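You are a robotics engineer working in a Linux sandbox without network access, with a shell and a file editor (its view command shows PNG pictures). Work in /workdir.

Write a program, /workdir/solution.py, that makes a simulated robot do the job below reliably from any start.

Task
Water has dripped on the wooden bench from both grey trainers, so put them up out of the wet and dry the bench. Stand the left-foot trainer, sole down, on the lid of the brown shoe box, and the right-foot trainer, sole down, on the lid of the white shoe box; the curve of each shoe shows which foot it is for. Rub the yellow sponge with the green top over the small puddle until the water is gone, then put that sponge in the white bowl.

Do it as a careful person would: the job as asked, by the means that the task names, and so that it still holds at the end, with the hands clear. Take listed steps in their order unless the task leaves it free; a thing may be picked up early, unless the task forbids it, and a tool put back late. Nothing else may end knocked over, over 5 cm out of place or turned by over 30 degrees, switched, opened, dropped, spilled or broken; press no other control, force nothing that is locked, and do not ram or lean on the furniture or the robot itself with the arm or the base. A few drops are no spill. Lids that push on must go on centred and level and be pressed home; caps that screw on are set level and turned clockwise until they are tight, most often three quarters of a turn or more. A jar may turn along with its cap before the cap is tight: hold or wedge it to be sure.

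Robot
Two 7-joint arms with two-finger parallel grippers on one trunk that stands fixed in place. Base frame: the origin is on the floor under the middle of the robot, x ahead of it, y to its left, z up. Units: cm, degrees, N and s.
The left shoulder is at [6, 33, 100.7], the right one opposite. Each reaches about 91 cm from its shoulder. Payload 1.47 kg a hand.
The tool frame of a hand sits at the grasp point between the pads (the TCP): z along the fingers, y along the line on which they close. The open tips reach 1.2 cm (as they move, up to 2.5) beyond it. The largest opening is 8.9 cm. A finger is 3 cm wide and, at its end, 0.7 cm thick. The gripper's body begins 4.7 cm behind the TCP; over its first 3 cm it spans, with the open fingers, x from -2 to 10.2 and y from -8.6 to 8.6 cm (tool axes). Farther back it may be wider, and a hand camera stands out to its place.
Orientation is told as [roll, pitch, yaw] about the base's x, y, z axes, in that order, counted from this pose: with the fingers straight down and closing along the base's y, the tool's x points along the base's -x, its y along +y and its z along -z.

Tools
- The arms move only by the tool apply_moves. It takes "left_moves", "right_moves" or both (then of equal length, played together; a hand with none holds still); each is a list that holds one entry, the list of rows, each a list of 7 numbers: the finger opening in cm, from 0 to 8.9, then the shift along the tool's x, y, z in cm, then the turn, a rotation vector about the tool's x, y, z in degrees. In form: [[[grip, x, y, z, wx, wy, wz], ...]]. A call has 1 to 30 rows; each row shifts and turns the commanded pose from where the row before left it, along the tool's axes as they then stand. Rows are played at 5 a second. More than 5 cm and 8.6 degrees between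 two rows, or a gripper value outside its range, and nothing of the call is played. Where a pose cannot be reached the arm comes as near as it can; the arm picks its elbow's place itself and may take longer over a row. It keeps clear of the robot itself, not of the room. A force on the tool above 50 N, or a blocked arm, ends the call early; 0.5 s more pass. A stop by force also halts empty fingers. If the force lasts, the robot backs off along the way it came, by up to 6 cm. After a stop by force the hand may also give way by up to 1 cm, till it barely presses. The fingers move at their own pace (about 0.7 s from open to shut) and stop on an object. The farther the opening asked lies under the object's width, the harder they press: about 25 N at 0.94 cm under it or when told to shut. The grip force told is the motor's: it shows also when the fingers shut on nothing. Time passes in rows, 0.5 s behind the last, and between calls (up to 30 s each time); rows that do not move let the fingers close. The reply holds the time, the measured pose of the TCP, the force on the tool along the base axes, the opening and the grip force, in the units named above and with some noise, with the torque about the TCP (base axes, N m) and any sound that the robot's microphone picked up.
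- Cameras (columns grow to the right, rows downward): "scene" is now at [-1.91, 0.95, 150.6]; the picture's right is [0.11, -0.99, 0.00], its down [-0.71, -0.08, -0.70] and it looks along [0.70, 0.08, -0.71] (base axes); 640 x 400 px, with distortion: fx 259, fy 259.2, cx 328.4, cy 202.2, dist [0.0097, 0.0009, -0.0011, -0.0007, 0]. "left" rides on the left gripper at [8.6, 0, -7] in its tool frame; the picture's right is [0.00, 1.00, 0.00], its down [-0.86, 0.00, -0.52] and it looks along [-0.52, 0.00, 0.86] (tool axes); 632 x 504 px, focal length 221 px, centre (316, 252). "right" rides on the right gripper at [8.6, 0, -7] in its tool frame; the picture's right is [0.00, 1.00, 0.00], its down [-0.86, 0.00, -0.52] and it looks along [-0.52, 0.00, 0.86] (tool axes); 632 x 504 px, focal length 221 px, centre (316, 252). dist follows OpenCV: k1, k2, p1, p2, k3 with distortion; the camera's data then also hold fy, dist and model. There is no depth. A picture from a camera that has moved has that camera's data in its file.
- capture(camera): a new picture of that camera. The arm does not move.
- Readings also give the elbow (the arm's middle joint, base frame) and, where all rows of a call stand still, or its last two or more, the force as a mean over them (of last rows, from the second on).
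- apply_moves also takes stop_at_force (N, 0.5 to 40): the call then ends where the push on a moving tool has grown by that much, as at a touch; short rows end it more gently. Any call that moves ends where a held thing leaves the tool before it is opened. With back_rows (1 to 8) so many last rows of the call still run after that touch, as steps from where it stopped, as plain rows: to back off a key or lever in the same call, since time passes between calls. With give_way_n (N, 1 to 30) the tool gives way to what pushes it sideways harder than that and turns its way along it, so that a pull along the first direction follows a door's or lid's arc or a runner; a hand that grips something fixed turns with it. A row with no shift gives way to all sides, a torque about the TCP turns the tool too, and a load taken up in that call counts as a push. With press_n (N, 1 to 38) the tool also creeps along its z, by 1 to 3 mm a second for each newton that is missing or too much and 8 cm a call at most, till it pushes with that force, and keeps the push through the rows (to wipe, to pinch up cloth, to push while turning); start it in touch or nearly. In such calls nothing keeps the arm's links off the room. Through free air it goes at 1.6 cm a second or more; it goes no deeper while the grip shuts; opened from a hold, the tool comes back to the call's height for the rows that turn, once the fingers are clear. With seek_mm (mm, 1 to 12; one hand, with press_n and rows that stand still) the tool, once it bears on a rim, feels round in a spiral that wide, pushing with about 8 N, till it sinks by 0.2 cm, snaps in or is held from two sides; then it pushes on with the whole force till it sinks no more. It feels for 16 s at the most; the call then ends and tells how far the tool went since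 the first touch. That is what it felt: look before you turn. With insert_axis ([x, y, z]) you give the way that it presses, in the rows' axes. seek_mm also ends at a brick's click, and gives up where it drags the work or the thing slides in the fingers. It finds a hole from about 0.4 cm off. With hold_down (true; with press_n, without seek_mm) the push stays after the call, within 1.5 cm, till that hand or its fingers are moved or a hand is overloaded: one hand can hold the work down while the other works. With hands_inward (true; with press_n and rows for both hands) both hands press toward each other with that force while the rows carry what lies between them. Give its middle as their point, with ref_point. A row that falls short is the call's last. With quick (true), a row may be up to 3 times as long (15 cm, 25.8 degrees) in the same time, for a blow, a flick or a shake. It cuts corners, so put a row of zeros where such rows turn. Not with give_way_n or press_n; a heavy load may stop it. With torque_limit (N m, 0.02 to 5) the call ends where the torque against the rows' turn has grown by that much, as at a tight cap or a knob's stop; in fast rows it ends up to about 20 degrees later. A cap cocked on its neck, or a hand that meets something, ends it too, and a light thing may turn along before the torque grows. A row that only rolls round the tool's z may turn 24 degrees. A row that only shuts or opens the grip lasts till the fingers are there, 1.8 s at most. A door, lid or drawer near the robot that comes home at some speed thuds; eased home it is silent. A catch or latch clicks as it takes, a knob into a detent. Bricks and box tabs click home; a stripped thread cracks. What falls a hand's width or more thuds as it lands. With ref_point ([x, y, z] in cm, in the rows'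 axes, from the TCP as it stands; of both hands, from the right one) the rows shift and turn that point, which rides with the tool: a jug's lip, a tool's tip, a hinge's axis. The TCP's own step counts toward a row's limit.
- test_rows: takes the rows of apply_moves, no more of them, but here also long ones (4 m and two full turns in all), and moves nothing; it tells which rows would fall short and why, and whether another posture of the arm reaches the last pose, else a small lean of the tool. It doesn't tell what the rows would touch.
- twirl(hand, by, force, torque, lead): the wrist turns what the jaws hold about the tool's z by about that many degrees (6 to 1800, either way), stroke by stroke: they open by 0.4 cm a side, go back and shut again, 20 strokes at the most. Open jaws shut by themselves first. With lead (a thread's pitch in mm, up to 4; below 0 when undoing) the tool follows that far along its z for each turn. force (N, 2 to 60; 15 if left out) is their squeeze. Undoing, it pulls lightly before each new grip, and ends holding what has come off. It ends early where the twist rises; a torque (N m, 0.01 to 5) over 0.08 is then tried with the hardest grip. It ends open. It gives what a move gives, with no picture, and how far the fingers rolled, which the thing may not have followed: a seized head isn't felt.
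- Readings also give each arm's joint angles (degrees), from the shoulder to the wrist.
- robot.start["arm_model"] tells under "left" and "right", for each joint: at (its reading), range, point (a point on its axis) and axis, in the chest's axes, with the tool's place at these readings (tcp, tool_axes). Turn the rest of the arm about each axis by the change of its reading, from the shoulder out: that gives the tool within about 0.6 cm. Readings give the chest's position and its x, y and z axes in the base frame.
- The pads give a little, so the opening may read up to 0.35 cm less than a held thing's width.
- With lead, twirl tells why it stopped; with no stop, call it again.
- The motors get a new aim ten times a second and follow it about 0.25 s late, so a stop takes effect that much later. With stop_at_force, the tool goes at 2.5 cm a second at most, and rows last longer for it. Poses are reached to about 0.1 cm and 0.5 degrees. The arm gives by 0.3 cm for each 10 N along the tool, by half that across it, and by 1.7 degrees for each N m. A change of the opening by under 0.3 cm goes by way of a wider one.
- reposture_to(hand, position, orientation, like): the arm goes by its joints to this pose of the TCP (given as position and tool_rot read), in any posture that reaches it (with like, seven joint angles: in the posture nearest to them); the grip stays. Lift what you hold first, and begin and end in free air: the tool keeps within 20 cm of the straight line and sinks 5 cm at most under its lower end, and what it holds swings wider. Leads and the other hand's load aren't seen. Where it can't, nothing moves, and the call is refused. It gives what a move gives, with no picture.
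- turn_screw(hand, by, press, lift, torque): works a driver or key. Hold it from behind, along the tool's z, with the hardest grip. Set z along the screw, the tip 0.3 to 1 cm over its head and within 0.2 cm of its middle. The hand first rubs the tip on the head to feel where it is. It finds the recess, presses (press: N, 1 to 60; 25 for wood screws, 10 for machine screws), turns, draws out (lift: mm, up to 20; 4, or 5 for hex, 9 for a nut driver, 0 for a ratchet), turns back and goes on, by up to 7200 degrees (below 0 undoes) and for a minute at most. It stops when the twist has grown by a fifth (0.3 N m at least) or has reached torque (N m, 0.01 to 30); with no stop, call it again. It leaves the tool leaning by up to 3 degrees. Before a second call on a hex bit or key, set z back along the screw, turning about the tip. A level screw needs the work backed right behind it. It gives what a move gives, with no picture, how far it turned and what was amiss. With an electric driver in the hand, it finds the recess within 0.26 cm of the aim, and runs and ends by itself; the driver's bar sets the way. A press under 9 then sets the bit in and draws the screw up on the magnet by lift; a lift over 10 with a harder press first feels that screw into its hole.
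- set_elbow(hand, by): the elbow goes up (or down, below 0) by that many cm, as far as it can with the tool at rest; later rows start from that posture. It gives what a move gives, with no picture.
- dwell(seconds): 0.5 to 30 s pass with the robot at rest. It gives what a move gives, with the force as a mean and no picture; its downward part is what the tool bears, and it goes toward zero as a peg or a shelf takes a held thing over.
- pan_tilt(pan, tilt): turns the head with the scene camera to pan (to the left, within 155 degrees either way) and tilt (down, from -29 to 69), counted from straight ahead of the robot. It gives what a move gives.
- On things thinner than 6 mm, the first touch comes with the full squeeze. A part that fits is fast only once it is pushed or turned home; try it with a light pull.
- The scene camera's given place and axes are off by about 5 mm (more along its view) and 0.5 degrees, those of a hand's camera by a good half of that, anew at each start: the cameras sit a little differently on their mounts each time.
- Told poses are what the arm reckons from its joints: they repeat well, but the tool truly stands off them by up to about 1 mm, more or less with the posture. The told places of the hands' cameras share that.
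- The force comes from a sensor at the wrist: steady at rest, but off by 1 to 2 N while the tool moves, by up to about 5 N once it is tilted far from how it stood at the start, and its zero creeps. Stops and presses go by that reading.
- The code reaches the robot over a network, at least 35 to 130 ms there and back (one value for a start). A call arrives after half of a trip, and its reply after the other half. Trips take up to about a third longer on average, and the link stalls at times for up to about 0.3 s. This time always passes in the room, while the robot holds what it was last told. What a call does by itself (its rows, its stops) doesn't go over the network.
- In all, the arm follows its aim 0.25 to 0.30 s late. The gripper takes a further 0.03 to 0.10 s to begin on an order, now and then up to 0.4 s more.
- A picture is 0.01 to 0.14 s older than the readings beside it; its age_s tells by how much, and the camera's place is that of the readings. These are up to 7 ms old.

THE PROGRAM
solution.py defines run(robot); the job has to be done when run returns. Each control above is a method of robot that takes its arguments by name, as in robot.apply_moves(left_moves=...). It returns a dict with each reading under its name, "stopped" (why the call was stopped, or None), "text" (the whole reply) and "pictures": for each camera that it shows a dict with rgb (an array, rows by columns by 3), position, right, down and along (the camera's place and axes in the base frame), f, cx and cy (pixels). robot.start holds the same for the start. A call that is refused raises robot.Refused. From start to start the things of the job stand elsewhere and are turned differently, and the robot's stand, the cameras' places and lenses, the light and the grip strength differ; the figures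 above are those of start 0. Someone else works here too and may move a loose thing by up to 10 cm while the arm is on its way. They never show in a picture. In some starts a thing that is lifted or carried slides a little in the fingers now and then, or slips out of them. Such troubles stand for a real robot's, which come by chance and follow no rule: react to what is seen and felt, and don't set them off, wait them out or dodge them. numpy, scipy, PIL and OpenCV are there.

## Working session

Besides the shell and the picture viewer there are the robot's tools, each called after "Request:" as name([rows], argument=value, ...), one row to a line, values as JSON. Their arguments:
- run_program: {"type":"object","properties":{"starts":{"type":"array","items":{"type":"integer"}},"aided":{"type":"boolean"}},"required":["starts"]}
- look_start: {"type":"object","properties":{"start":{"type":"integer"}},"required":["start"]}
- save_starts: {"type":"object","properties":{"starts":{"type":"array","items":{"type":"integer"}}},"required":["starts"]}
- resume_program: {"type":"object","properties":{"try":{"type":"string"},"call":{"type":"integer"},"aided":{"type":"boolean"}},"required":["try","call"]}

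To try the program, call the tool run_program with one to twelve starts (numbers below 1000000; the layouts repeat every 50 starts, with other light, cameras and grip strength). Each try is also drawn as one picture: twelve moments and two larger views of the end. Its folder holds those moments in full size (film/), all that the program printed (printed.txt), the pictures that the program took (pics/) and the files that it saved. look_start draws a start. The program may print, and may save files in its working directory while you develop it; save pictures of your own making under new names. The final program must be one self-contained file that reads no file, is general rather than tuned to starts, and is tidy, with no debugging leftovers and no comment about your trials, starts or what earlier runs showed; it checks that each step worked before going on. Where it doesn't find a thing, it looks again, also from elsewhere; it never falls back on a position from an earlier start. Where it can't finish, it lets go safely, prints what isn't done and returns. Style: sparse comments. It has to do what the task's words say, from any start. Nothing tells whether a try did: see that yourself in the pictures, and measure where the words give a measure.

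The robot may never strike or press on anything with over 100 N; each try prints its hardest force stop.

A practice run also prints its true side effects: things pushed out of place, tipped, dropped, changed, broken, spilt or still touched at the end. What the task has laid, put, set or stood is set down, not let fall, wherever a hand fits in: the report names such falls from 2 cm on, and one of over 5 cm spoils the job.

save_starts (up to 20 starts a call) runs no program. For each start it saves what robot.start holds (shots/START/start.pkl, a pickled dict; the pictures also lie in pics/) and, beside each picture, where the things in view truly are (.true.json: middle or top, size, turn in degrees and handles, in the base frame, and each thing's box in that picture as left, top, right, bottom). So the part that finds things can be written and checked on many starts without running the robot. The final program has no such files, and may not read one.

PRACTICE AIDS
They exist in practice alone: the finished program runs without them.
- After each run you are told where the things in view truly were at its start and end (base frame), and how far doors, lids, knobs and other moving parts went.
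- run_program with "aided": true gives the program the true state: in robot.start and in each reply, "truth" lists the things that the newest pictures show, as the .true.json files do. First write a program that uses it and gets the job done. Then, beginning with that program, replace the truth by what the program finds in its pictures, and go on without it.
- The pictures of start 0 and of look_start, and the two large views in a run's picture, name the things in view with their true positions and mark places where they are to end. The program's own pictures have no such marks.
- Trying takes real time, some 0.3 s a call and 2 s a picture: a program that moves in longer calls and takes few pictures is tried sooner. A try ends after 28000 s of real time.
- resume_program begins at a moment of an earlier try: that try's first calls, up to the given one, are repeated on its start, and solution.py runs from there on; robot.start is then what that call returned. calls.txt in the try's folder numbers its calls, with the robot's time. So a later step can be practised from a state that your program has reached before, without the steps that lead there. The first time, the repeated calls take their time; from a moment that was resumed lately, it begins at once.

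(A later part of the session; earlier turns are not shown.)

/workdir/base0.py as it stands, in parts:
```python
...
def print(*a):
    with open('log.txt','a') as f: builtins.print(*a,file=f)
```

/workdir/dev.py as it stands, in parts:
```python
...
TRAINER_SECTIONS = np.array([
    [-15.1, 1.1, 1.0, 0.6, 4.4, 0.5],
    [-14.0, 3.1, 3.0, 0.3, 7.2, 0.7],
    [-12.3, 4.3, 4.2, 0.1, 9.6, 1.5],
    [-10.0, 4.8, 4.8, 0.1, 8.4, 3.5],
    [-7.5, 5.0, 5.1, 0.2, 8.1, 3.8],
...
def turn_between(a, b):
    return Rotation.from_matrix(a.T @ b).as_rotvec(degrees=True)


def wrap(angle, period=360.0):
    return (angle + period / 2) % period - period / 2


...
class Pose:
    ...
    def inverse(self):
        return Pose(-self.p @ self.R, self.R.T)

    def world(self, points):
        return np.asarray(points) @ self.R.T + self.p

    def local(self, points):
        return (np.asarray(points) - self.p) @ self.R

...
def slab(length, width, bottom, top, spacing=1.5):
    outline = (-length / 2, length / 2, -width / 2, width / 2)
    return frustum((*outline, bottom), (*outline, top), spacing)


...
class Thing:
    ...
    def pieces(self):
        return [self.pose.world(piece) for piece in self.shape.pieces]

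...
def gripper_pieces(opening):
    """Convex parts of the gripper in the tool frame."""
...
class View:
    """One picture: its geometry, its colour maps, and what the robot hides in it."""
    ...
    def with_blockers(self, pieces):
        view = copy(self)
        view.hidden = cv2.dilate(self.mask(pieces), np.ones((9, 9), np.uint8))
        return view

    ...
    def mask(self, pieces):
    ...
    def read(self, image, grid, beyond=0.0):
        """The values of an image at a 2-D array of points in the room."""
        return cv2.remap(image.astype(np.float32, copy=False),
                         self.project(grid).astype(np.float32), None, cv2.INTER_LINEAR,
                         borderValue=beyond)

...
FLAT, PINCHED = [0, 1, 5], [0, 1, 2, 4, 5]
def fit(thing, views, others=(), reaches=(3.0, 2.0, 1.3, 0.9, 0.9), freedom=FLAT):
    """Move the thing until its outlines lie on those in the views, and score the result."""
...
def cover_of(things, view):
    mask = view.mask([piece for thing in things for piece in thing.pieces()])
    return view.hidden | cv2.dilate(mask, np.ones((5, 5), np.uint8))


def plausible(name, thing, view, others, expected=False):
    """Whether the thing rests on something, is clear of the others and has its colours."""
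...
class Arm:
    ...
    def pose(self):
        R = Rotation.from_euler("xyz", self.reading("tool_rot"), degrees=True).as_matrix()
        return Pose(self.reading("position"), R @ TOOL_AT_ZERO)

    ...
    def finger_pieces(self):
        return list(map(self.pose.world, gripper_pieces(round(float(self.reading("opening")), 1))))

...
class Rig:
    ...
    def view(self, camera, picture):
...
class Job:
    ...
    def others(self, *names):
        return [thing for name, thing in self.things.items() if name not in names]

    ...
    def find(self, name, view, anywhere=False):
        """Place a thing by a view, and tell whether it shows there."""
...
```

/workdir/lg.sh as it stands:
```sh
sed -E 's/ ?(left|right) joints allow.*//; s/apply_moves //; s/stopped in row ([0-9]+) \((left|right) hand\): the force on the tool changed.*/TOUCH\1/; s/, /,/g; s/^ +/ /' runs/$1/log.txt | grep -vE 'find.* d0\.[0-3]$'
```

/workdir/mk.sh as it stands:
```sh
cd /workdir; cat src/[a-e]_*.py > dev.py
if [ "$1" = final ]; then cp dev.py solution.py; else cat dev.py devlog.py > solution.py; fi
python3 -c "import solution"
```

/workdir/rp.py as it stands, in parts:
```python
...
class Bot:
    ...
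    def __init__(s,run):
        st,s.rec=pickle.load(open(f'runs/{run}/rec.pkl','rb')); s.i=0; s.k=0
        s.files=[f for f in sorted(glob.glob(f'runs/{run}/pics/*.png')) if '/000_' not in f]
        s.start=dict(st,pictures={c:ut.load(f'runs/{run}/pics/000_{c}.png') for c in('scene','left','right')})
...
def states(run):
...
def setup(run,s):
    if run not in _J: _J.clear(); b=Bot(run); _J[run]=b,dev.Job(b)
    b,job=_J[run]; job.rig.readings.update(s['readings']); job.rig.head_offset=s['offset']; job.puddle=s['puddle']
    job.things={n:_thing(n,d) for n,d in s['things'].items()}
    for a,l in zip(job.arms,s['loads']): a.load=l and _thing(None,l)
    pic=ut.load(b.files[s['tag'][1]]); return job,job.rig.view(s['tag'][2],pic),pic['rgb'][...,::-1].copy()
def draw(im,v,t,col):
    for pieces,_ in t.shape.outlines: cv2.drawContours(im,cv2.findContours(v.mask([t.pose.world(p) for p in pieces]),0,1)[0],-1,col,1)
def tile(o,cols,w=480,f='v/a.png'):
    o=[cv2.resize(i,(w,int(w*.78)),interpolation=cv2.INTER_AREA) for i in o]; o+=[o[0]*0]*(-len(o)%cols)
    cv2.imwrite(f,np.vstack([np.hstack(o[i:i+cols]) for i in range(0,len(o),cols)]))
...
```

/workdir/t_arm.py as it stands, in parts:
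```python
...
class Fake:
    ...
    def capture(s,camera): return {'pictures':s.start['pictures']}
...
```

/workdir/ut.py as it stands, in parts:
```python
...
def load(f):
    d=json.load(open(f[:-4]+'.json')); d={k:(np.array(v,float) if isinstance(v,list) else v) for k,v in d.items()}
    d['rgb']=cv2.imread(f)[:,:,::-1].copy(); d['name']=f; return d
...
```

View /workdir/v/a.png

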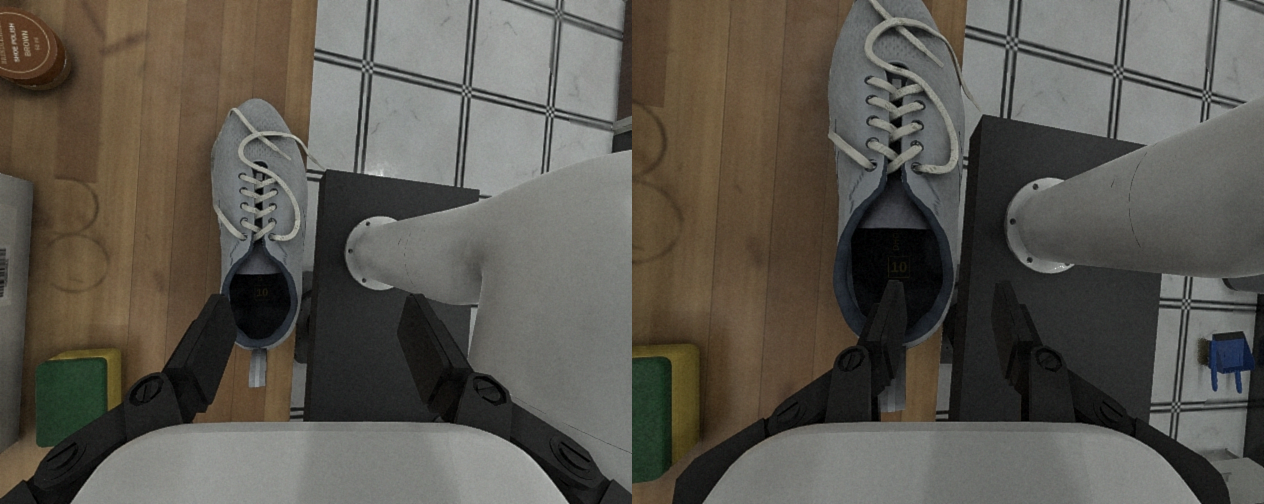

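Request:
run_program(starts=[23,24], aided=true)

```text
start 23: the program ran to its end; ended at 174 s after 80 calls; force stops 0; side effects: none; picture: runs/022_start23/film.png
truly, at the start (base frame, cm): trainer middle [48.5, 31.9, 83.8], turned -31.0 degrees; box lid middle [77.0, 26.0, 88.2], turned -90.0 degrees; trainer middle [46.6, -40.1, 83.8], turned 111.0 degrees; box lid middle [77.0, -28.0, 88.2], turned -90.0 degrees; sponge middle [64.0, -1.0, 79.6]; serving bowl middle [80.0, -1.0, 82.0], turned -90.0 degrees; shoelace middle [49.4, 33.3, 84.9]; shoelace middle [41.8, -42.5, 83.7]
truly, at the end (base frame, cm): trainer middle [76.1, 26.3, 95.7], turned 180.0 degrees; box lid middle [77.0, 26.0, 88.1], turned -90.0 degrees; trainer middle [77.6, -28.5, 95.9], turned -11.0 degrees; box lid middle [77.0, -28.0, 88.2], turned -90.0 degrees; sponge middle [79.9, -0.9, 81.2]; serving bowl middle [80.0, -1.0, 82.0], turned -90.0 degrees
truly, parts that move: middle drawer of the bench slides from 0 (shut) to 360 (open) mm: 0 at the start, 0 to 0 on the way, 0 at the end; left drawer of the bench slides from 0 (shut) to 360 (open) mm: 0 at the start, 0 to 0 on the way, 0 at the end; spray bottle trigger turns from 0 (shut) to 20 (open) degrees: -0 at the start, -0 to -0 on the way, -0 at the end; right drawer of the bench slides from 0 (shut) to 360 (open) mm: 0 at the start, 0 to 0 on the way, 0 at the end
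Both trainers are up, the bench is dry and the sponge is in the bowl.

start 24: the program ran to its end; ended at 174 s after 86 calls; force stops 0; side effects: none; picture: runs/022_start24/film.png
truly, at the start (base frame, cm): trainer middle [31.1, 41.9, 83.8], turned -11.0 degrees; box lid middle [62.0, 31.0, 88.2], turned -90.0 degrees; trainer middle [25.4, -35.2, 83.8], turned -176.0 degrees; box lid middle [62.0, -23.0, 88.2], turned -90.0 degrees; sponge middle [45.1, -13.8, 79.6]; serving bowl middle [83.2, 5.6, 82.0], turned 178.0 degrees; shoelace middle [26.2, -40.5, 83.8]; shoelace middle [31.5, 43.5, 84.9]
truly, at the end (base frame, cm): trainer middle [61.8, 31.0, 95.7], turned 177.0 degrees; box lid middle [62.0, 31.0, 88.1], turned -90.0 degrees; trainer middle [25.4, -35.2, 83.8], turned -176.0 degrees; box lid middle [62.0, -23.0, 88.2], turned -90.0 degrees; sponge middle [83.2, 5.5, 81.2]; serving bowl middle [83.2, 5.6, 82.0], turned 178.0 degrees; shoelace middle [26.2, -40.5, 83.8]; nail brush middle [35.0, 75.0, 79.7], turned -90.0 degrees
truly, parts that move: middle drawer of the bench slides from 0 (shut) to 360 (open) mm: 0 at the start, 0 to 0 on the way, 0 at the end; left drawer of the bench slides from 0 (shut) to 360 (open) mm: 0 at the start, 0 to 0 on the way, 0 at the end; spray bottle trigger turns from 0 (shut) to 20 (open) degrees: -0 at the start, -0 to -0 on the way, -0 at the end; right drawer of the bench slides from 0 (shut) to 360 (open) mm: 0 at the start, 0 to 0 on the way, 0 at the end
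Setback: the right trainer is out of sight.
Setback: the right trainer is out of sight.
Setback: the right trainer is out of sight.
Setback: the right trainer is out of sight.
Setback: the right trainer is out of sight.
Not done: the right trainer is not on the white box.
```

```bash
cd /workdir && sh lg.sh 022_start24 | sed -n '5,44p' | cut -c1-120; python - <<'E'
from rp import *
from dev import *
run='022_start24'
for s in states(run):
    if s['kind']=='find' and s['name']=='right trainer' and s['tag'][0]<30:
        job,v,im=setup(run,s); k=job.things.get('right trainer')
        if not k: continue
        O=job.others('right trainer'); t=fit(k,[v],O)
        rim=t.pose.world(slab(*np.add(t.shape.size[:2],5),0,0,1.0))[None]
        bare=v.read(cover_of([t,*O],v),rim,1.0)==0
        print(s['tag'],t.pose.p.round(1),round(t.pose.heading),'score %.2f seen %.2f'%(t.score,t.seen),plausible('right trainer',t,v,O,True),bare.sum(),v.read(v.maps['wood'],rim)[bare].mean())
E
```

```text
 TRUE box lid [62.0,-23.0,88.2] -90.0
 TRUE sponge [45.1,-13.8,79.6] None
 TRUE serving bowl [83.2,5.6,82.0] 178.0
#2 8.3s left n4 (28.9 56.0 120.0 h75 t0) F[0.1,-0.4,0.1] o8.88/0.1 right n4 (29.0 -56.0 119.9 h-75 t0) F[-0.1,-0.3,-0.3]
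#3 9.5s pan_tilt 
#4 9.5s scene 
 find brown box ANY (62.1 31.3 78.0 h89 t0) s0.80 v1.00
 find white box ANY (62.0 -22.7 78.0 h90 t0) s0.95 v1.00
 find bowl ANY (83.2 6.0 78.0 h0 t0) s0.90 v1.00
 find sponge ANY (45.4 -13.6 78.0 h92 t0) s0.93 v1.00
 find left trainer ANY (31.3 42.2 78.0 h80 t0) s0.94 v1.00
 find right trainer ANY (25.7 -34.9 78.0 h-86 t0) s0.88 v1.00
#5 14.2s left n10 (34.2 34.7 99.6 h85 t31) F[-0.4,-0.4,-0.5] o8.88/0.1 
#6 14.2s left 
#7 16.1s left n5 (32.1 31.1 91.0 h85 t31) F[-0.7,-0.2,-1.1] o5.0/0.1 
#8 16.1s left 
#9 20.3s left n17 (34.0 34.7 84.6 h86 t31) F[-0.3,-0.1,-0.9] o5.0/0.1 
#10 24.9s left n13 (34.0 34.7 84.6 h86 t31) F[0.8,-0.2,-1.0] o1.05/21.1 
 TRUE trainer [31.7,42.0,84.2] -12.0
#11 27.3s left n9 (34.1 34.7 102.6 h86 t31) F[-0.3,-0.4,-3.8] o1.0/20.7 
 TRUE trainer [31.7,42.0,102.2] -12.0
#12 27.3s left 
#13 32.5s left n22 (41.5 37.8 103.6 h-83 t32) F[0.5,0.6,-1.6] o1.0/20.0 
 TRUE trainer [44.9,30.9,103.0] 176.0
#14 32.5s left 
 find brown box  MISS
#15 34.7s left n7 (58.4 37.8 100.1 h-83 t33) F[0.5,-0.1,-1.5] o1.0/20.3 
 TRUE trainer [61.8,30.9,99.6] 176.0
#16 34.7s scene 
#17 37.5s left n13 (58.4 37.9 96.5 h-83 t33) F[0.5,0.2,-1.3] o1.0/20.3 TOUCH10
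 TRUE trainer [61.8,31.0,96.0] 176.0
#18 38.7s left n1 (58.4 37.9 96.5 h-83 t33) F[0.5,0.0,1.0] o4.95/0.0 
#19 42.0s left n13 (60.0 40.6 104.4 h-83 t33) F[0.2,-0.3,0.8] o4.95/0.2 
#20 48.1s left n27 (29.0 56.0 120.0 h75 t0) F[0.2,-0.1,0.0] o8.85/0.1 
#21 48.1s scene 
#22 51.7s right n11 (21.5 -28.8 99.5 h-80 t32) F[-0.2,0.0,0.1] o8.88/0.0 
#23 51.7s right 
 find right trainer  (25.4 -35.1 78.0 h-86 t0) s0.80 v0.91 d0.5
#24 53.8s right n5 (21.9 -24.8 90.9 h-80 t31) F[-0.2,-0.1,0.2] o5.0/0.1 
#25 53.8s right 
(21, 6, 'scene') [ 25.9 -35.2  78. ] -86 score 0.90 seen 1.00 True 358 0.5888446
(23, 7, 'right') [ 25.4 -35.1  78. ] -86 score 0.76 seen 0.91 True 418 0.47289908
(25, 8, 'right') [ 25.4 -35.1  78. ] -86 score 0.65 seen 0.71 False 404 0.4356301
(27, 9, 'scene') [ 25.9 -35.1  78. ] -86 score 0.91 seen 1.00 True 358 0.58371204
(29, 10, 'right') [ 25.5 -35.1  78. ] -86 score 0.75 seen 0.90 True 414 0.46610072
```

View /workdir/runs/021_start23/film.png

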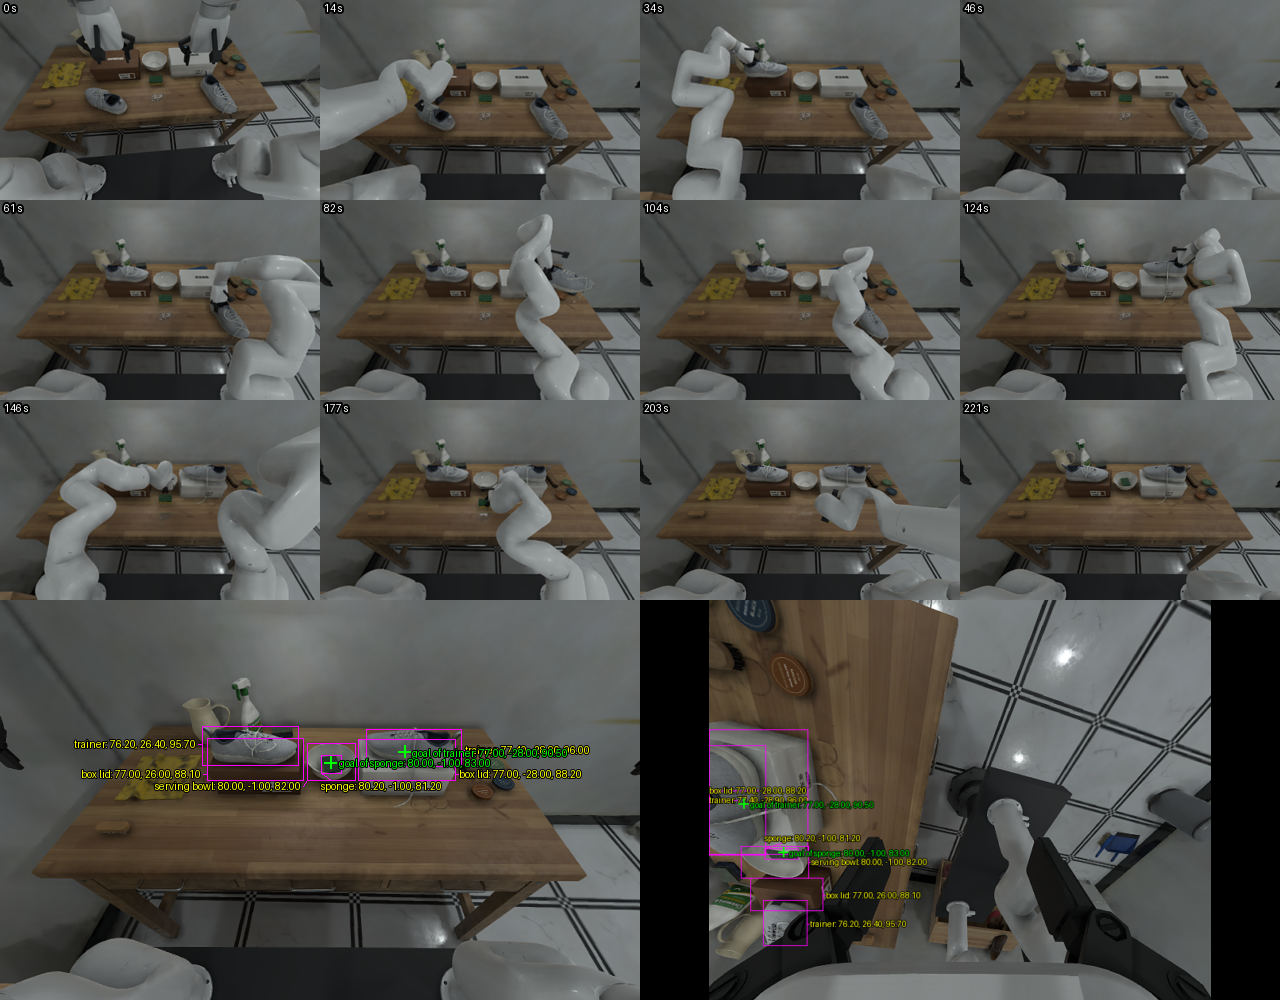

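```bash
cd /workdir && sed -n '24,48p' runs/021_start23/calls.txt | tr '\n' ';'; ls runs/021_start23/pics | grep png | tr '\n' ' '; echo; sh lg.sh 022_start23 | grep -v TRUE | sed -n '30,62p' | cut -c1-130
```

```text
24 53.2 s apply_moves;25 53.2 s capture;26 57.3 s apply_moves;27 61.1 s apply_moves;28 63.5 s apply_moves;29 63.5 s capture;30 71.0 s apply_moves;31 71.9 s apply_moves;32 72.0 s capture;33 74.1 s apply_moves;34 74.2 s capture;35 75.3 s apply_moves;36 82.0 s apply_moves;37 85.8 s apply_moves;38 88.1 s apply_moves;39 89.3 s apply_moves;40 92.4 s apply_moves;41 97.2 s apply_moves;42 97.2 s capture;43 102.1 s apply_moves;44 102.2 s capture;45 104.1 s apply_moves;46 104.2 s capture;47 108.3 s apply_moves;48 112.1 s apply_moves;000_left.png 000_right.png 000_scene.png 005_scene.png 008_left.png 010_left.png 016_left.png 018_left.png 021_scene.png 028_scene.png 030_right.png 033_right.png 038_right.png 042_right.png 044_scene.png 055_scene.png 057_right.png 060_right.png 065_right.png 069_right.png 071_scene.png 077_scene.png 079_left.png 082_left.png 088_left.png 092_right.png 094_right.png 099_right.png 100_scene.png 107_right.png 108_scene.png 110_right.png 112_right.png 117_right.png 119_scene.png 
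#21 46.9s scene 
 find left trainer  (76.3 26.4 90.0 h-91 t0) s0.82 v1.00 d0.6
#22 51.9s right n18 (51.6 -33.9 99.5 h-154 t32) F[1.2,-1.3,-0.4] o8.88/0.1 
#23 51.9s right 
 find right trainer  (46.9 -40.3 78.0 h-159 t0) s0.79 v0.89 d0.4
#24 53.9s right n5 (55.7 -34.0 90.9 h-153 t32) F[1.3,-1.5,-0.6] o5.0/0.2 
#25 53.9s right 
#26 58.1s right n17 (51.4 -34.3 84.6 h-154 t32) F[1.4,-1.0,-0.5] o5.0/0.1 
#27 61.9s right n13 (51.5 -34.3 84.6 h-154 t31) F[-0.3,0.0,3.2] o1.32/25.4 
#28 64.2s right n9 (51.4 -34.1 102.5 h-154 t31) F[1.7,-1.1,-3.8] o1.27/26.5 
#29 64.2s right 
#30 71.2s right n30 (62.2 -34.4 103.5 h86 t34) F[-0.4,0.2,-1.8] o1.27/26.1 
#31 72.1s right n2 (62.8 -34.5 103.5 h98 t34) F[-0.1,0.1,-2.1] o1.27/26.2 
#32 72.1s right 
 find white box  (77.3 -28.3 78.0 h90 t0) s0.80 v0.51 d0.6
#33 74.3s right n7 (80.3 -35.5 100.2 h91 t34) F[0.0,0.6,-1.8] o1.27/26.8 
#34 74.3s scene 
 find white box  (77.3 -27.8 78.0 h89 t0) s0.99 v0.60 d0.5
#35 77.0s right n13 (80.2 -35.4 96.6 h91 t34) F[-0.3,-0.1,-1.1] o1.25/26.1 TOUCH11
#36 78.2s right n1 (80.2 -35.4 96.6 h91 t34) F[-0.2,0.4,1.4] o5.0/0.0 
#37 81.6s right n13 (78.0 -37.8 104.4 h91 t34) F[0.1,0.1,0.7] o5.0/0.0 
#38 87.6s right n27 (29.0 -56.0 120.0 h-75 t0) F[0.1,-0.3,0.2] o8.88/0.0 
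#39 87.6s scene 
 find right trainer  (76.3 -27.9 90.0 h84 t0) s0.76 v1.00 d1.0
#40 94.0s left n20 (66.5 -0.9 99.2 h-0 t20) F[-0.3,0.2,0.1] o8.88/0.0 
#41 94.0s left 
 find sponge  (63.9 -0.8 78.0 h90 t0) s0.96 v1.00 d0.7
#42 96.5s left n7 (65.8 -0.9 86.5 h-0 t20) F[-0.1,0.0,0.3] o1.96/0.0 
#43 96.5s left 
#44 99.4s left n9 (65.8 -0.8 83.6 h0 t20) F[0.0,0.1,2.6] o1.96/0.0 TOUCH9
#45 101.9s left n10 (58.8 -0.8 83.7 h0 t20) F[1.3,-0.1,2.4] o1.96/0.1 
#46 103.3s left n4 (58.8 -0.8 87.7 h0 t20) F[-0.1,0.1,0.2] o1.96/0.1 
#47 105.1s left n6 (58.8 -0.9 96.7 h0 t20) F[-0.4,0.0,-0.2] o8.83/0.0 
```

```bash
cd /workdir && cat > solution.py <<'E'
def run(robot):
    print(robot.start["text"])
    r = robot.capture(camera="right")
    for t in r.get("truth", []):
        if t["name"] in ("trainer", "box lid", "shoelace"): print(t)
    robot.capture(camera="scene")
E
python - <<'E'
import cv2,numpy as np
d='runs/021_start23/pics/'
s=cv2.resize(cv2.imread(d+'044_scene.png')[40:240,280:520],(605,504),interpolation=cv2.INTER_CUBIC)
cv2.imwrite('v/a.png',cv2.convertScaleAbs(np.hstack([cv2.imread(d+'042_right.png'),s]),alpha=1.5))
E
```

```text
(no output)
```

Request:
resume_program(try="021_start23", call=35, aided=true)

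```text
start 23: the program ran to its end; ended at 75 s after 2 calls; force stops 0; side effects: trainer right is still touched; picture: runs/023_start23/film.png
truly, at the start (base frame, cm): trainer middle [48.5, 31.9, 83.8], turned -31.0 degrees; box lid middle [77.0, 26.0, 88.2], turned -90.0 degrees; trainer middle [46.6, -40.1, 83.8], turned 111.0 degrees; box lid middle [77.0, -28.0, 88.2], turned -90.0 degrees; sponge middle [64.0, -1.0, 79.6]; serving bowl middle [80.0, -1.0, 82.0], turned -90.0 degrees; shoelace middle [49.4, 33.3, 84.9]; shoelace middle [41.8, -42.5, 83.7]
truly, at the end (base frame, cm): trainer middle [76.2, 26.4, 95.7], turned -180.0 degrees; box lid middle [77.0, 26.0, 88.1], turned -90.0 degrees; trainer middle [77.4, -28.7, 99.1], turned -9.0 degrees; box lid middle [77.0, -28.0, 88.2], turned -90.0 degrees; sponge middle [64.0, -1.0, 79.6]; serving bowl middle [80.0, -1.0, 82.0], turned -90.0 degrees; shoelace middle [77.6, -23.8, 99.8]; shoe box middle [77.0, -28.0, 83.8], turned -90.0 degrees; shoe brush middle [86.5, -57.5, 80.1], turned 7.0 degrees; lid of the brown polish middle [68.0, -58.0, 79.6], turned -80.0 degrees; tin of brown shoe polish middle [68.0, -58.0, 78.8], turned -80.0 degrees; shoe horn middle [105.0, -32.0, 78.8], turned 7.0 degrees; small polish brush middle [103.0, -52.0, 80.1], turned -75.0 degrees; lid of the black polish middle [73.0, -68.0, 79.6], turned -115.0 degrees; lid of the neutral polish middle [84.0, -69.0, 79.6], turned -50.0 degrees; tin of black shoe polish middle [73.0, -68.0, 78.8], turned -115.0 degrees
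truly, parts that move: middle drawer of the bench slides from 0 (shut) to 360 (open) mm: 0 at the start, 0 to 0 on the way, 0 at the end; left drawer of the bench slides from 0 (shut) to 360 (open) mm: 0 at the start, 0 to 0 on the way, 0 at the end; spray bottle trigger turns from 0 (shut) to 20 (open) degrees: -0 at the start, -0 to -0 on the way, -0 at the end; right drawer of the bench slides from 0 (shut) to 360 (open) mm: 0 at the start, 0 to 0 on the way, 0 at the end
time_s: 75.3
left_position: [28.91, 55.8, 119.73]
left_tool_rot: [0.4, -0.3, -104.6]
left_ft_force: [-0.1, 0.1, -0.2]
left_moment: [-0.03, -0.01, 0.0]
left_opening: 8.88
left_finger_force: 0.2
left_joint angles: [12.6, -33.3, -34.7, 100.8, -18.5, 106.5, 52.4]
left_elbow: [-5.5, 38.6, 127.6]
right_position: [80.16, -35.86, 98.05]
right_tool_rot: [22.8, 43.4, -87.3]
right_ft_force: [0.1, 0.8, 1.3]
right_moment: [-0.45, 0.07, -0.02]
right_opening: 1.27
right_finger_force: 25.8
right_joint angles: [6.2, 56.9, -47.9, 53.8, 86.9, 86.6, -119.3]
right_elbow: [32.7, -34.0, 113.79]
right joints allow a turn about the tool's z of: [290.0, -50.0]
chest position: [0.0, 0.0, 100.71]
chest axes: [[1.0, 0.0, 0.0], [0.0, 1.0, 0.0], [0.0, 0.0, 1.0]]
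head pan, tilt: [0.1, 47.9]
stopped in row 3 (right hand): the force on the tool changed by as much as was asked; the commanded pose now lies on the row's line, as far along as the tool got
{'name': 'trainer', 'centre': [76.2, 26.4, 95.7], 'size': [11.9, 30.9, 11.6], 'yaw': -180.0, 'tilt': 0, 'foot_top_z': [89.9, 101.5]}
{'name': 'box lid', 'centre': [77.0, 26.0, 88.1], 'size': [31.9, 19.9, 3.6], 'yaw': -90.0, 'tilt': 0, 'foot_top_z': [86.4, 89.9]}
{'name': 'trainer', 'centre': [77.4, -28.7, 99.1], 'size': [11.9, 30.9, 11.6], 'yaw': -9.0, 'tilt': 16, 'foot_top_z': [89.3, 108.9]}
{'name': 'box lid', 'centre': [77.0, -28.0, 88.2], 'size': [31.9, 19.9, 3.6], 'yaw': -90.0, 'tilt': 0, 'foot_top_z': [86.4, 90.0]}
{'name': 'shoelace', 'centre': [77.6, -23.8, 99.8], 'corners': [[84.8, -18.4, 91.4], [74.3, -15.9, 98.9], [72.3, -27.7, 97.2], [79.9, -31.4, 101.9]], 'top_z': 102.6}
```

View /workdir/v/a.png

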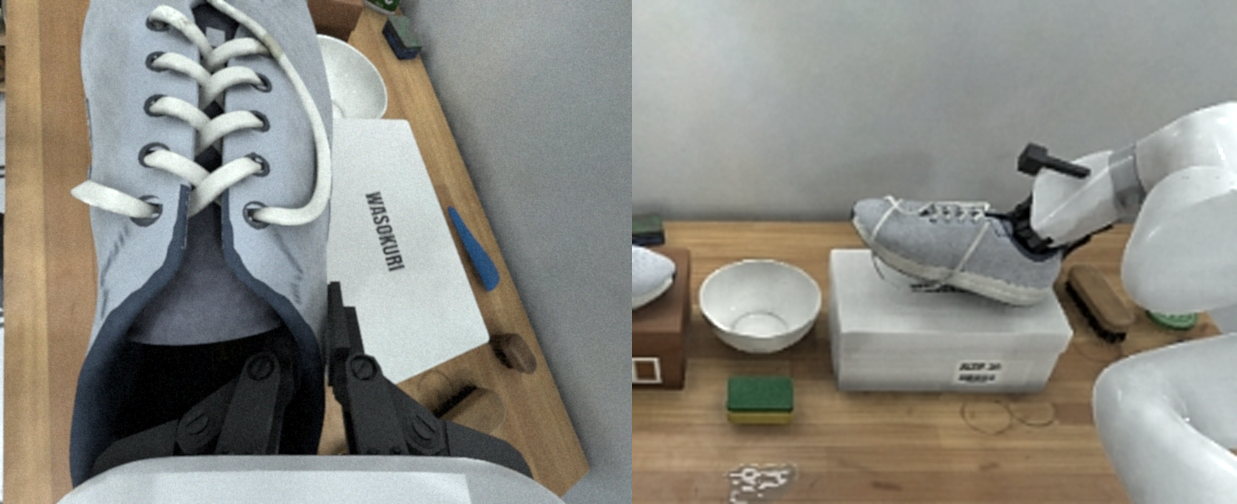

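```bash
cd /workdir && sh mk.sh && cat t_hold.py && python - <<'E'
from rp import *
from dev import *
import json
run='022_start23'
S=[s for s in states(run) if s['kind']=='hold' and s['name']=='right']
out=[]
for s,f in zip(S,('038','042')):
    job,v0,im0=setup(run,s); arm=job.arms[1]
    pic=ut.load(f'runs/021_start23/pics/{f}_right.png')
    cam=lambda e,a:Pose(np.array(e),Rotation.from_matrix(np.array(a).T).as_matrix())
    hand=cam(pic['position'],[pic[k] for k in('right','down','along')])@cam(v0.eye,v0.axes).inverse()@arm.pose
    for tag,h,v,im in(('022',arm.pose,v0,im0),('021',hand,View(pic,job.rig.balance['right']),pic['rgb'][...,::-1].copy())):
        v=v.with_blockers([h.world(p) for p in gripper_pieces(1.3)])
        e=replace(arm.load,pose=h@arm.load.pose); t=fit(e,[v],freedom=PINCHED); t0=fit(e,[v],reaches=(0.9,),freedom=PINCHED)
        print(tag,f,h.p.round(1),'shift',e.pose.local(t.pose.p).round(1),'turn',turn_between(e.pose.R,t.pose.R).round(0),'score %.2f expected %.2f'%(t.score,t0.score),'pinch',(t.pose.local(h.p)-e.pose.local(h.p)).round(1))
        draw(im,v,e,(0,255,0)); draw(im,v,t,(0,0,255)); out.append(im)
tile(out,2,600)
E
```

```text
from rp import *
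from dev import *
def desc(load,hand):
    L=load.pose.inverse()@hand; fz=L.R[:,2]; y=-L.R[:,1]
    return np.r_[L.p,np.degrees(np.arcsin(fz[0])),np.degrees(np.arcsin(y[2])),np.degrees(np.arcsin(-y[0])),load.score*100]
np.set_printoptions(suppress=True,precision=1,linewidth=170)
import collections; G=collections.defaultdict(list)
for run in sorted(os.path.basename(f) for f in glob.glob(sys.argv[1])):
    S=[s for s in states(run) if s['kind']=='hold']
    for k,s in enumerate(S):
        job,v,im=setup(run,s); arm=job.arms[s['name']=='right']; hand=arm.pose
        if k%2==0: first=arm.load
        g=first.pose.inverse(); wall=np.sign(g.p[1]); outer=wall*first.shape.outer>0; v=v.with_blockers(arm.finger_pieces())
        out=[]
        for extra,fr in((0,PINCHED),(7.5 if outer else 3,PINCHED),(7.5 if outer else 3,[0,1,2,3,4,5])):
            g2=Pose(g.p,turn(X,wall*extra)@g.R); t=fit(replace(first,pose=hand@g2.inverse()),[v],freedom=fr); out.append(desc(t,hand)*[1,wall,1,1,wall,wall,1])
        G[(first.shape.outer,bool(outer),k%2)].append(out)
for k in sorted(G):
    a=np.array(G[k]); print(k,len(a))
    for j in range(a.shape[1]): print('   ',np.median(a[:,j],0),a[:,j].std(0))
022 038 [ 51.4 -34.2 102.5] shift [-1.8 -0.2 -0.2] turn [-0. 13.  4.] score 0.65 expected 0.52 pinch [ 0.1  0.6 -1.1]
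021 038 [ 51.5 -34.2 102.7] shift [-1.6  0.   0.3] turn [ 0. 15.  7.] score 0.65 expected 0.50 pinch [-0.3  0.7 -1.8]
022 042 [ 62.8 -34.5 103.5] shift [ 0.2  0.  -0.3] turn [ 0. -3. -2.] score 0.66 expected 0.67 pinch [ 0.3 -0.2  0.7]
021 042 [ 62.7 -35.2 101.4] shift [0.2 0.1 0.4] turn [ 0. -1. -1.] score 0.73 expected 0.48 pinch [-0.1 -0.2 -0.3]
```

View /workdir/v/a.png

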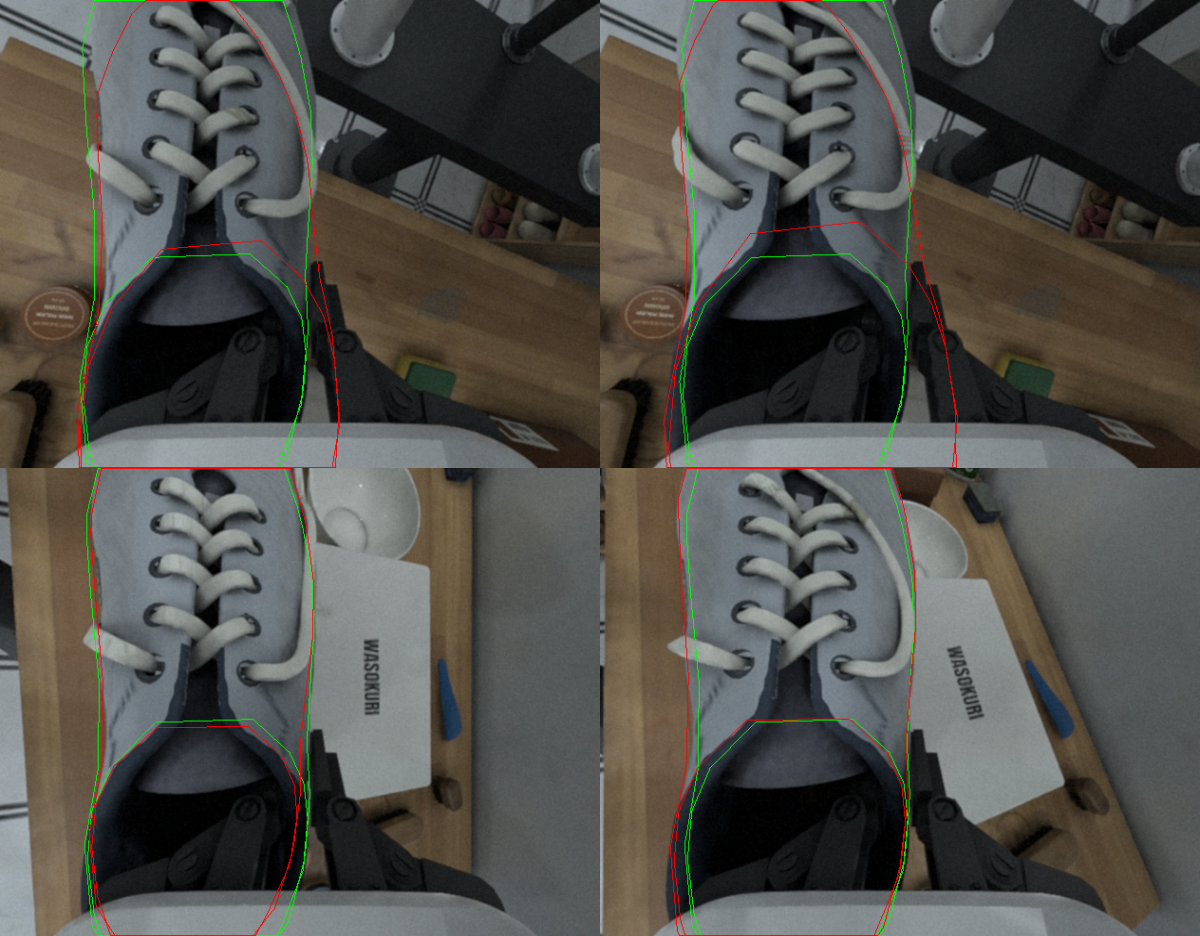

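```bash
cd /workdir && cat > t_sift.py <<'E'
from rp import *
from dev import *
import time
np.set_printoptions(suppress=True,precision=1,linewidth=170)
def feats(view,mask):
    grey=np.clip(110*view.maps['light']+130,0,255).astype(np.uint8)
    k,d=cv2.SIFT_create(contrastThreshold=0.02).detectAndCompute(grey,mask)
    return view.rays(np.array([p.pt for p in k])),d
def marks(view,t):
    rays,d=feats(view,view.mask(t.pieces())&(1-view.hidden))
    eye,r=t.pose.local(view.eye),rays@t.pose.R
    z=np.full(len(r),8.)
    for _ in range(6):
        P=eye+r*((z-eye[2])/r[:,2])[:,None]
        z=np.interp(P[:,0],TRAINER_SECTIONS[:,0],TRAINER_SECTIONS[:,4])+DZ-CURV*np.minimum(P[:,1]**2,25)
    ok=(P[:,0]>-5)&(abs(P[:,1])<4)
    return P[ok],d[ok]
def track(view,t,P,d):
    rays,e=feats(view,1-view.hidden)
    m=[a for a,b in cv2.BFMatcher().knnMatch(d,e,k=2) if a.distance<0.85*b.distance]
    if len(m)<8: return None,len(m)
    q=rays[[a.trainIdx for a in m]]@view.axes.T; p=P[[a.queryIdx for a in m]]
    cam=Pose(view.eye,Rotation.from_matrix(view.axes.T).as_matrix()); g=cam.inverse()@t.pose
    ok,rv,tv,inl=cv2.solvePnPRansac(p,q[:,:2]/q[:,2:],np.eye(3),None,reprojectionError=0.02,flags=cv2.SOLVEPNP_SQPNP)
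    if not ok: return None,0
    return cam@Pose(tv.ravel(),cv2.Rodrigues(rv)[0]),len(inl)
DZ,CURV=float(sys.argv[2]),float(sys.argv[3]); E=[]
for run in sorted(os.path.basename(f) for g in sys.argv[1].split() for f in glob.glob(g)):
    S=states(run); rec=pickle.load(open(f'runs/{run}/rec.pkl','rb'))[1]
    for s in S:
        if s['kind']=='find' and 'trainer' in s['name'] and s['tag'][2]!='scene': last=s; P=None
        if s['kind']=='hold':
            if P is None:
                job,v,_=setup(run,last); job.find(last['name'],v); t0=job.things[last['name']]; P,d=marks(v,t0)
                T0=min((t for t in rec[last['tag'][0]-1][2].get('truth',[]) if t['name']=='trainer'),key=lambda t:np.linalg.norm(t['centre']-t0.middle),default=None)
            job,v,im=setup(run,s); arm=job.arms[s['name']=='right']; v=v.with_blockers(arm.finger_pieces()); e=replace(arm.load,pose=arm.pose@arm.load.pose)
            pose,n=track(v,e,P,d)
            T=min((t for t in rec[s['tag'][0]-1][2].get('truth',[]) if t['name']=='trainer'),key=lambda t:np.linalg.norm(t['centre']-e.middle),default=None)
            if pose is None: print(run,s['tag'],'none',len(P),n); continue
            row=np.r_[n,e.pose.local(pose.p),turn_between(e.pose.R,pose.R)]
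            if T and T0:
                c=t0.pose.local(T0['centre'])
                for Q in(pose,e.pose): row=np.r_[row,(Q.world(c)-T['centre'])@Q.R,Q.tilt-T['tilt'],wrap(Q.heading-t0.pose.heading-T['yaw']+T0['yaw'])]
            E.append(row)
            if len(sys.argv)>4: print(run[:3],run[9:],s['tag'][0],len(P),row)
E=np.array([e for e in E if len(e)==max(map(len,E))]); print(len(E)); print('med',np.median(E,0)); print('std',E.std(0)); print('min',E.min(0)); print('max',E.max(0))
E
ls runs | cut -c1-3 | uniq -c | tr '\n' ' '; time python t_sift.py 'runs/022_* runs/016_* runs/017_*' 0 0.1 v | cut -c1-150 | tail -45
```

```text
      1 002       1 003       1 004       1 005       3 006       3 007       2 008       2 009       4 010       4 011       6 012      12 013      12 014      12 015       1 016       1 017      12 018      12 019      12 020      10 021       2 022       1 023 Traceback (most recent call last):
  File "/workdir/t_sift.py", line 29, in <module>
    S=states(run); rec=pickle.load(open(f'runs/{run}/rec.pkl','rb'))[1]
  File "/workdir/rp.py", line 25, in states
    bot=Bot(run); S=[]; look=m.Rig.look
  File "/workdir/rp.py", line 11, in __init__
    st,s.rec=pickle.load(open(f'runs/{run}/rec.pkl','rb')); s.i=0; s.k=0
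                         ~~~~^^^^^^^^^^^^^^^^^^^^^^^^^^^^
FileNotFoundError: [Errno 2] No such file or directory: 'runs/016_start106/rec.pkl'

real	0m0.513s
user	0m0.589s
sys	0m0.038s
```

```bash
cd /workdir && ls runs/*/rec.pkl | cut -c6-8 | uniq -c | tr '\n' ' '; grep -c TRUE runs/01[389]_*/log.txt | tr '\n' ' ' | cut -c1-300; nproc; time python t_sift.py 'runs/022_* runs/015_*' 0 0.1 v | cut -c1-150 | tail -64
```

```text
      4 010       4 011       6 012      12 013      12 014      12 015      12 018      12 019      12 020       2 022 runs/013_start119/log.txt:31 runs/013_start52/log.txt:26 runs/013_start53/log.txt:29 runs/013_start55/log.txt:38 runs/013_start57/log.txt:28 runs/013_start58/log.txt:28 runs/013_start59/log.txt:36 runs/013_start61/log.txt:37 runs/013_start62/log.txt:30 runs/013_start63/log.txt:29 runs/013_start64/lo
2
015 102 12 148 [18.   0.7  0.4  0.1  1.1 -2.1  1.4  0.4  0.3 -0.2 -2.3 -0.4 -0.1  0.  -0.3 -1.4 -2. ]
015 102 14 148 [ 8.   1.7  0.2  0.  -0.6 -9.1  2.2  0.7  0.2 -0.6  7.1  0.2 -0.   0.  -0.4 -1.6 -2.1]
015 102 29 208 [24.   0.4 -0.5 -0.2 -4.8 -2.2  0.   0.3 -0.3 -0.3 -2.5 -1.1  0.1 -0.3 -0.1  1.6 -1. ]
015 102 31 208 [  6.    0.2  -1.8   0.4 -11.6  -0.4   0.3   0.3  -0.8   0.2  10.8   1.3   0.1  -0.2   0.   -0.4   1. ]
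015 106 22 179 [  9.   -3.8   4.5   3.4  23.5  26.8 -14.7  -2.7   1.6   0.4  19.2 -15.7  -0.2  -0.3  -0.2  -3.2  -2. ]
015_start106 (24, 7, 'left') none 179 0
015 106 39 225 [16.   0.2  0.1  0.2 -0.6 -1.3 -1.2  0.1  0.1  0.1  2.3 -1.2 -0.1 -0.  -0.1  2.8  0.1]
015 106 41 225 [   5.     4.7    4.2   14.2   16.1 -120.6   21.6    4.9    1.    -3.4  117.1 -175.7    0.1   -0.1   -0.    -2.8   -0.9]
015 110 12 203 [  7.   -2.   -4.3   2.5 -31.1  16.7  13.4  -1.5  -1.5  -0.   31.5   3.9  -0.1  -0.3  -0.2  -3.2  -1.9]
015_start110 (14, 4, 'left') none 203 0
015_start110 (29, 9, 'right') none 190 0
015_start110 (31, 10, 'right') none 190 0
015 117 12 151 [15.   0.3 -0.7  0.1 -5.7 -1.   0.   0.2 -0.1 -0.2  5.4 -1.8 -0.  -0.1 -0.3 -0.3 -2. ]
015 117 14 151 [ 15.    0.2  -1.3   0.3 -10.    1.4   4.9   0.2  -0.4  -0.1   8.3   2.9   0.   -0.1  -0.2  -0.2  -1.8]
015 117 29 197 [ 8.  -4.4 -0.  -0.2  0.2 26.4 -1.8 -1.3 -0.2 -1.6 21.7  1.8 -0.  -0.1 -0.1  1.5 -0. ]
015 117 31 197 [  9.   -1.1  -1.9   1.8 -12.6   6.4   4.6  -1.   -1.1   0.8  12.2   1.   -0.3  -0.4  -0.6  -1.6  -2. ]
015 150 12 122 [10.   1.1  0.5  0.3  3.  -6.7  1.9  0.3  0.   0.1  2.1  0.6 -0.1 -0.2 -0.2  1.8 -2. ]
015_start150 (14, 4, 'left') none 122 0
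015 150 29 218 [ 8.  -0.7  0.7  0.6  6.3  4.6  1.  -0.3  0.4  0.4  7.5  2.7 -0.1  0.3 -0.1  0.5  0.9]
015_start150 (31, 10, 'right') none 218 0
015 151 21 172 [16.  -0.4  0.2  0.3  3.   2.2 -0.9 -0.2  0.2  0.1 -1.7 -2.3 -0.1  0.3 -0.1  0.7 -1.1]
015 151 23 172 [  6.   -1.2  -3.9   2.1 -25.9  10.2   7.8  -0.8  -1.4   0.2  25.6   4.4  -0.    0.1  -0.3  -1.6  -0.9]
015 151 38 161 [ 6.  -0.7 -0.6  0.5 -3.9  4.   0.8 -0.3 -0.2  0.5  0.7  0.4  0.   0.   0.1  2.7 -0.9]
015 151 40 161 [ 9.  -0.9  1.   0.4  7.   6.4 -2.8 -0.3  0.3  0.3  6.1 -3.  -0.   0.1  0.1 -2.3 -0.5]
015_start153 (12, 3, 'left') none 198 0
015_start153 (14, 4, 'left') none 198 0
015 153 29 219 [13.   1.2  2.9  1.4 20.3 -6.7 -5.4  0.3  1.   0.1 18.8 -6.3 -0.  -0.1 -0.4 -2.2  0.9]
015 153 31 219 [10.  -1.3 -1.4  0.7 -6.7  8.3  1.1 -0.4 -0.9  0.2  8.   1.6  0.  -0.2 -0.4 -2.7  1.1]
015 155 12 169 [11.  -0.4 -0.1  0.3 -0.7  2.9  0.4 -0.3 -0.2  0.3  4.1 -2.  -0.2 -0.2  0.   3.  -1.9]
015 155 14 169 [ 8.   0.4  1.9  0.1 12.3  0.5 -1.   0.5  0.4 -0.1  8.7 -2.5  0.1 -0.3 -0.  -3.6 -1.5]
015 155 29 221 [24.   0.2  0.5 -0.   6.   0.6 -1.6  0.2  0.4 -0.2  6.6 -1.4 -0.   0.4 -0.1  0.6  0. ]
015 155 31 221 [ 9.  -1.6 -0.9 -0.6 -2.7  9.6  1.2 -0.5 -0.3 -0.8  9.5  1.4  0.1  0.3 -0.1 -0.3  0.5]
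015 157 11 186 [20.   0.1  0.2  0.2 -2.  -0.   1.6  0.  -0.2  0.   2.8  0.8 -0.1 -0.6 -0.2  0.8 -0.8]
015 157 13 186 [ 6.   0.6  0.4  0.3 -0.6 -3.2  1.8  0.1 -0.2  0.1  0.9  0.9 -0.2 -0.6 -0.2 -1.4 -0.9]
015 157 28 193 [15.   0.1 -1.1  0.5 -7.  -0.5  0.4 -0.1 -0.4  0.2 -6.3  1.4 -0.1 -0.  -0.2  0.7  1.1]
015 157 30 193 [  8.   -1.4  -2.8   1.8 -17.5   6.7   2.   -1.   -1.3   0.9  18.3   1.9  -0.    0.1  -0.2  -0.5   1.1]
015 159 12 174 [23.  -0.2  0.   0.5 -0.7  0.   1.6 -0.3 -0.1  0.3  1.2  0.6 -0.1 -0.2 -0.1  0.5 -0.9]
015 159 14 174 [11.   0.2  1.1  1.2  5.6 -2.8 -0.4 -0.2  0.4  1.   5.8 -1.9 -0.1 -0.3 -0.1 -0.2 -1.4]
015 159 29 214 [16.   0.3  1.4  0.8 12.7 -0.6 -3.6  0.1  0.7  0.5 14.2 -2.7 -0.1  0.4 -0.1  1.4  1. ]
015_start159 (31, 10, 'right') none 214 0
015 163 12 156 [33.  -0.   0.2  0.3  0.5 -0.1  0.8 -0.2 -0.   0.3  1.4 -0.1 -0.1 -0.2 -0.   1.9 -0.9]
015 163 14 156 [ 7.   1.3  2.4  0.1 15.7 -6.4 -0.5  0.6  0.6 -0.5 14.8 -1.9 -0.  -0.2 -0.  -1.3 -0.5]
015 163 29 215 [12.   0.2 -1.3  0.3 -6.6 -0.   2.1  0.  -0.3  0.2 -5.   2.1 -0.1  0.4 -0.1  1.6  0. ]
015 163 31 215 [ 8.  -0.2 -0.8  0.4 -4.   2.1  1.   0.1  0.1  0.3  3.1  1.4  0.   0.5 -0.  -1.4  0.5]
015 169 22 167 [20.   0.6  0.5 -0.2  4.2 -2.4  1.1  0.3  0.3 -0.4 -1.9  0.3  0.   0.2 -0.1  1.7 -1. ]
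015 169 24 167 [ 9.  -2.   0.7  0.1  5.1 14.  -2.2 -0.6  0.3 -0.4 13.2 -2.6 -0.   0.2 -0.1 -1.6 -1.1]
015 169 39 210 [24.   0.9 -0.6 -0.  -6.4 -2.5  5.1  0.4 -0.3 -0.4  5.1  2.4 -0.2 -0.4 -0.3 -1.6 -2.9]
015 169 41 210 [ 6.  -1.9 -0.4 -0.3 -6.  13.4  1.5 -0.4 -0.2 -0.9 13.9 -2.1 -0.1 -0.5 -0.3 -0.4 -3. ]
022 23 12 137 [ 6.  -1.2  0.5  0.8  1.5  7.3 -1.1 -0.7  0.   0.7  4.5 -2.9 -0.1 -0.4  0.   2.9 -0.9]
022_start23 (14, 4, 'left') none 137 0
022 23 29 185 [  8.    2.4  -4.5   1.7 -28.7 -18.1  -5.6   1.   -1.6  -0.4  21.4  -2.5  -0.    0.1  -0.1   1.8   1. ]
022 23 32 185 [ 9.  -1.1 -1.7  1.6 -9.6  4.2 -0.5 -0.7 -1.   1.3  9.4  0.3 -0.   0.  -0.1 -0.9  1.2]
022 24 12 166 [46.   0.1 -0.6  0.3  0.2  0.2 -1.4 -0.1 -0.   0.1 -1.1 -0.3 -0.2  0.6 -0.2 -1.3  1.1]
022 24 14 166 [23.  -0.3 -0.9  0.6 -1.7  2.3 -0.4 -0.3 -0.2  0.3  2.3  1.4 -0.2  0.6 -0.3 -0.4  1.8]
44
med [ 9.5  0.1  0.   0.3 -0.7  0.4  0.6 -0.1 -0.1  0.1  6.4  0.2 -0.  -0.1 -0.1 -0.4 -0.9]
std [ 8.2  1.5  1.8  2.2 11.2 20.1  5.   1.   0.7  0.7 18.3 26.3  0.1  0.3  0.1  1.8  1.2]
min [   5.    -4.4   -4.5   -0.6  -31.1 -120.6  -14.7   -2.7   -1.6   -3.4   -6.3 -175.7   -0.3   -0.6   -0.6   -3.6   -3. ]
max [ 46.    4.7   4.5  14.2  23.5  26.8  21.6   4.9   1.6   1.3 117.1   4.4   0.1   0.6   0.1   3.    1.8]
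real	1m57.964s
user	1m55.959s
sys	0m6.506s
```

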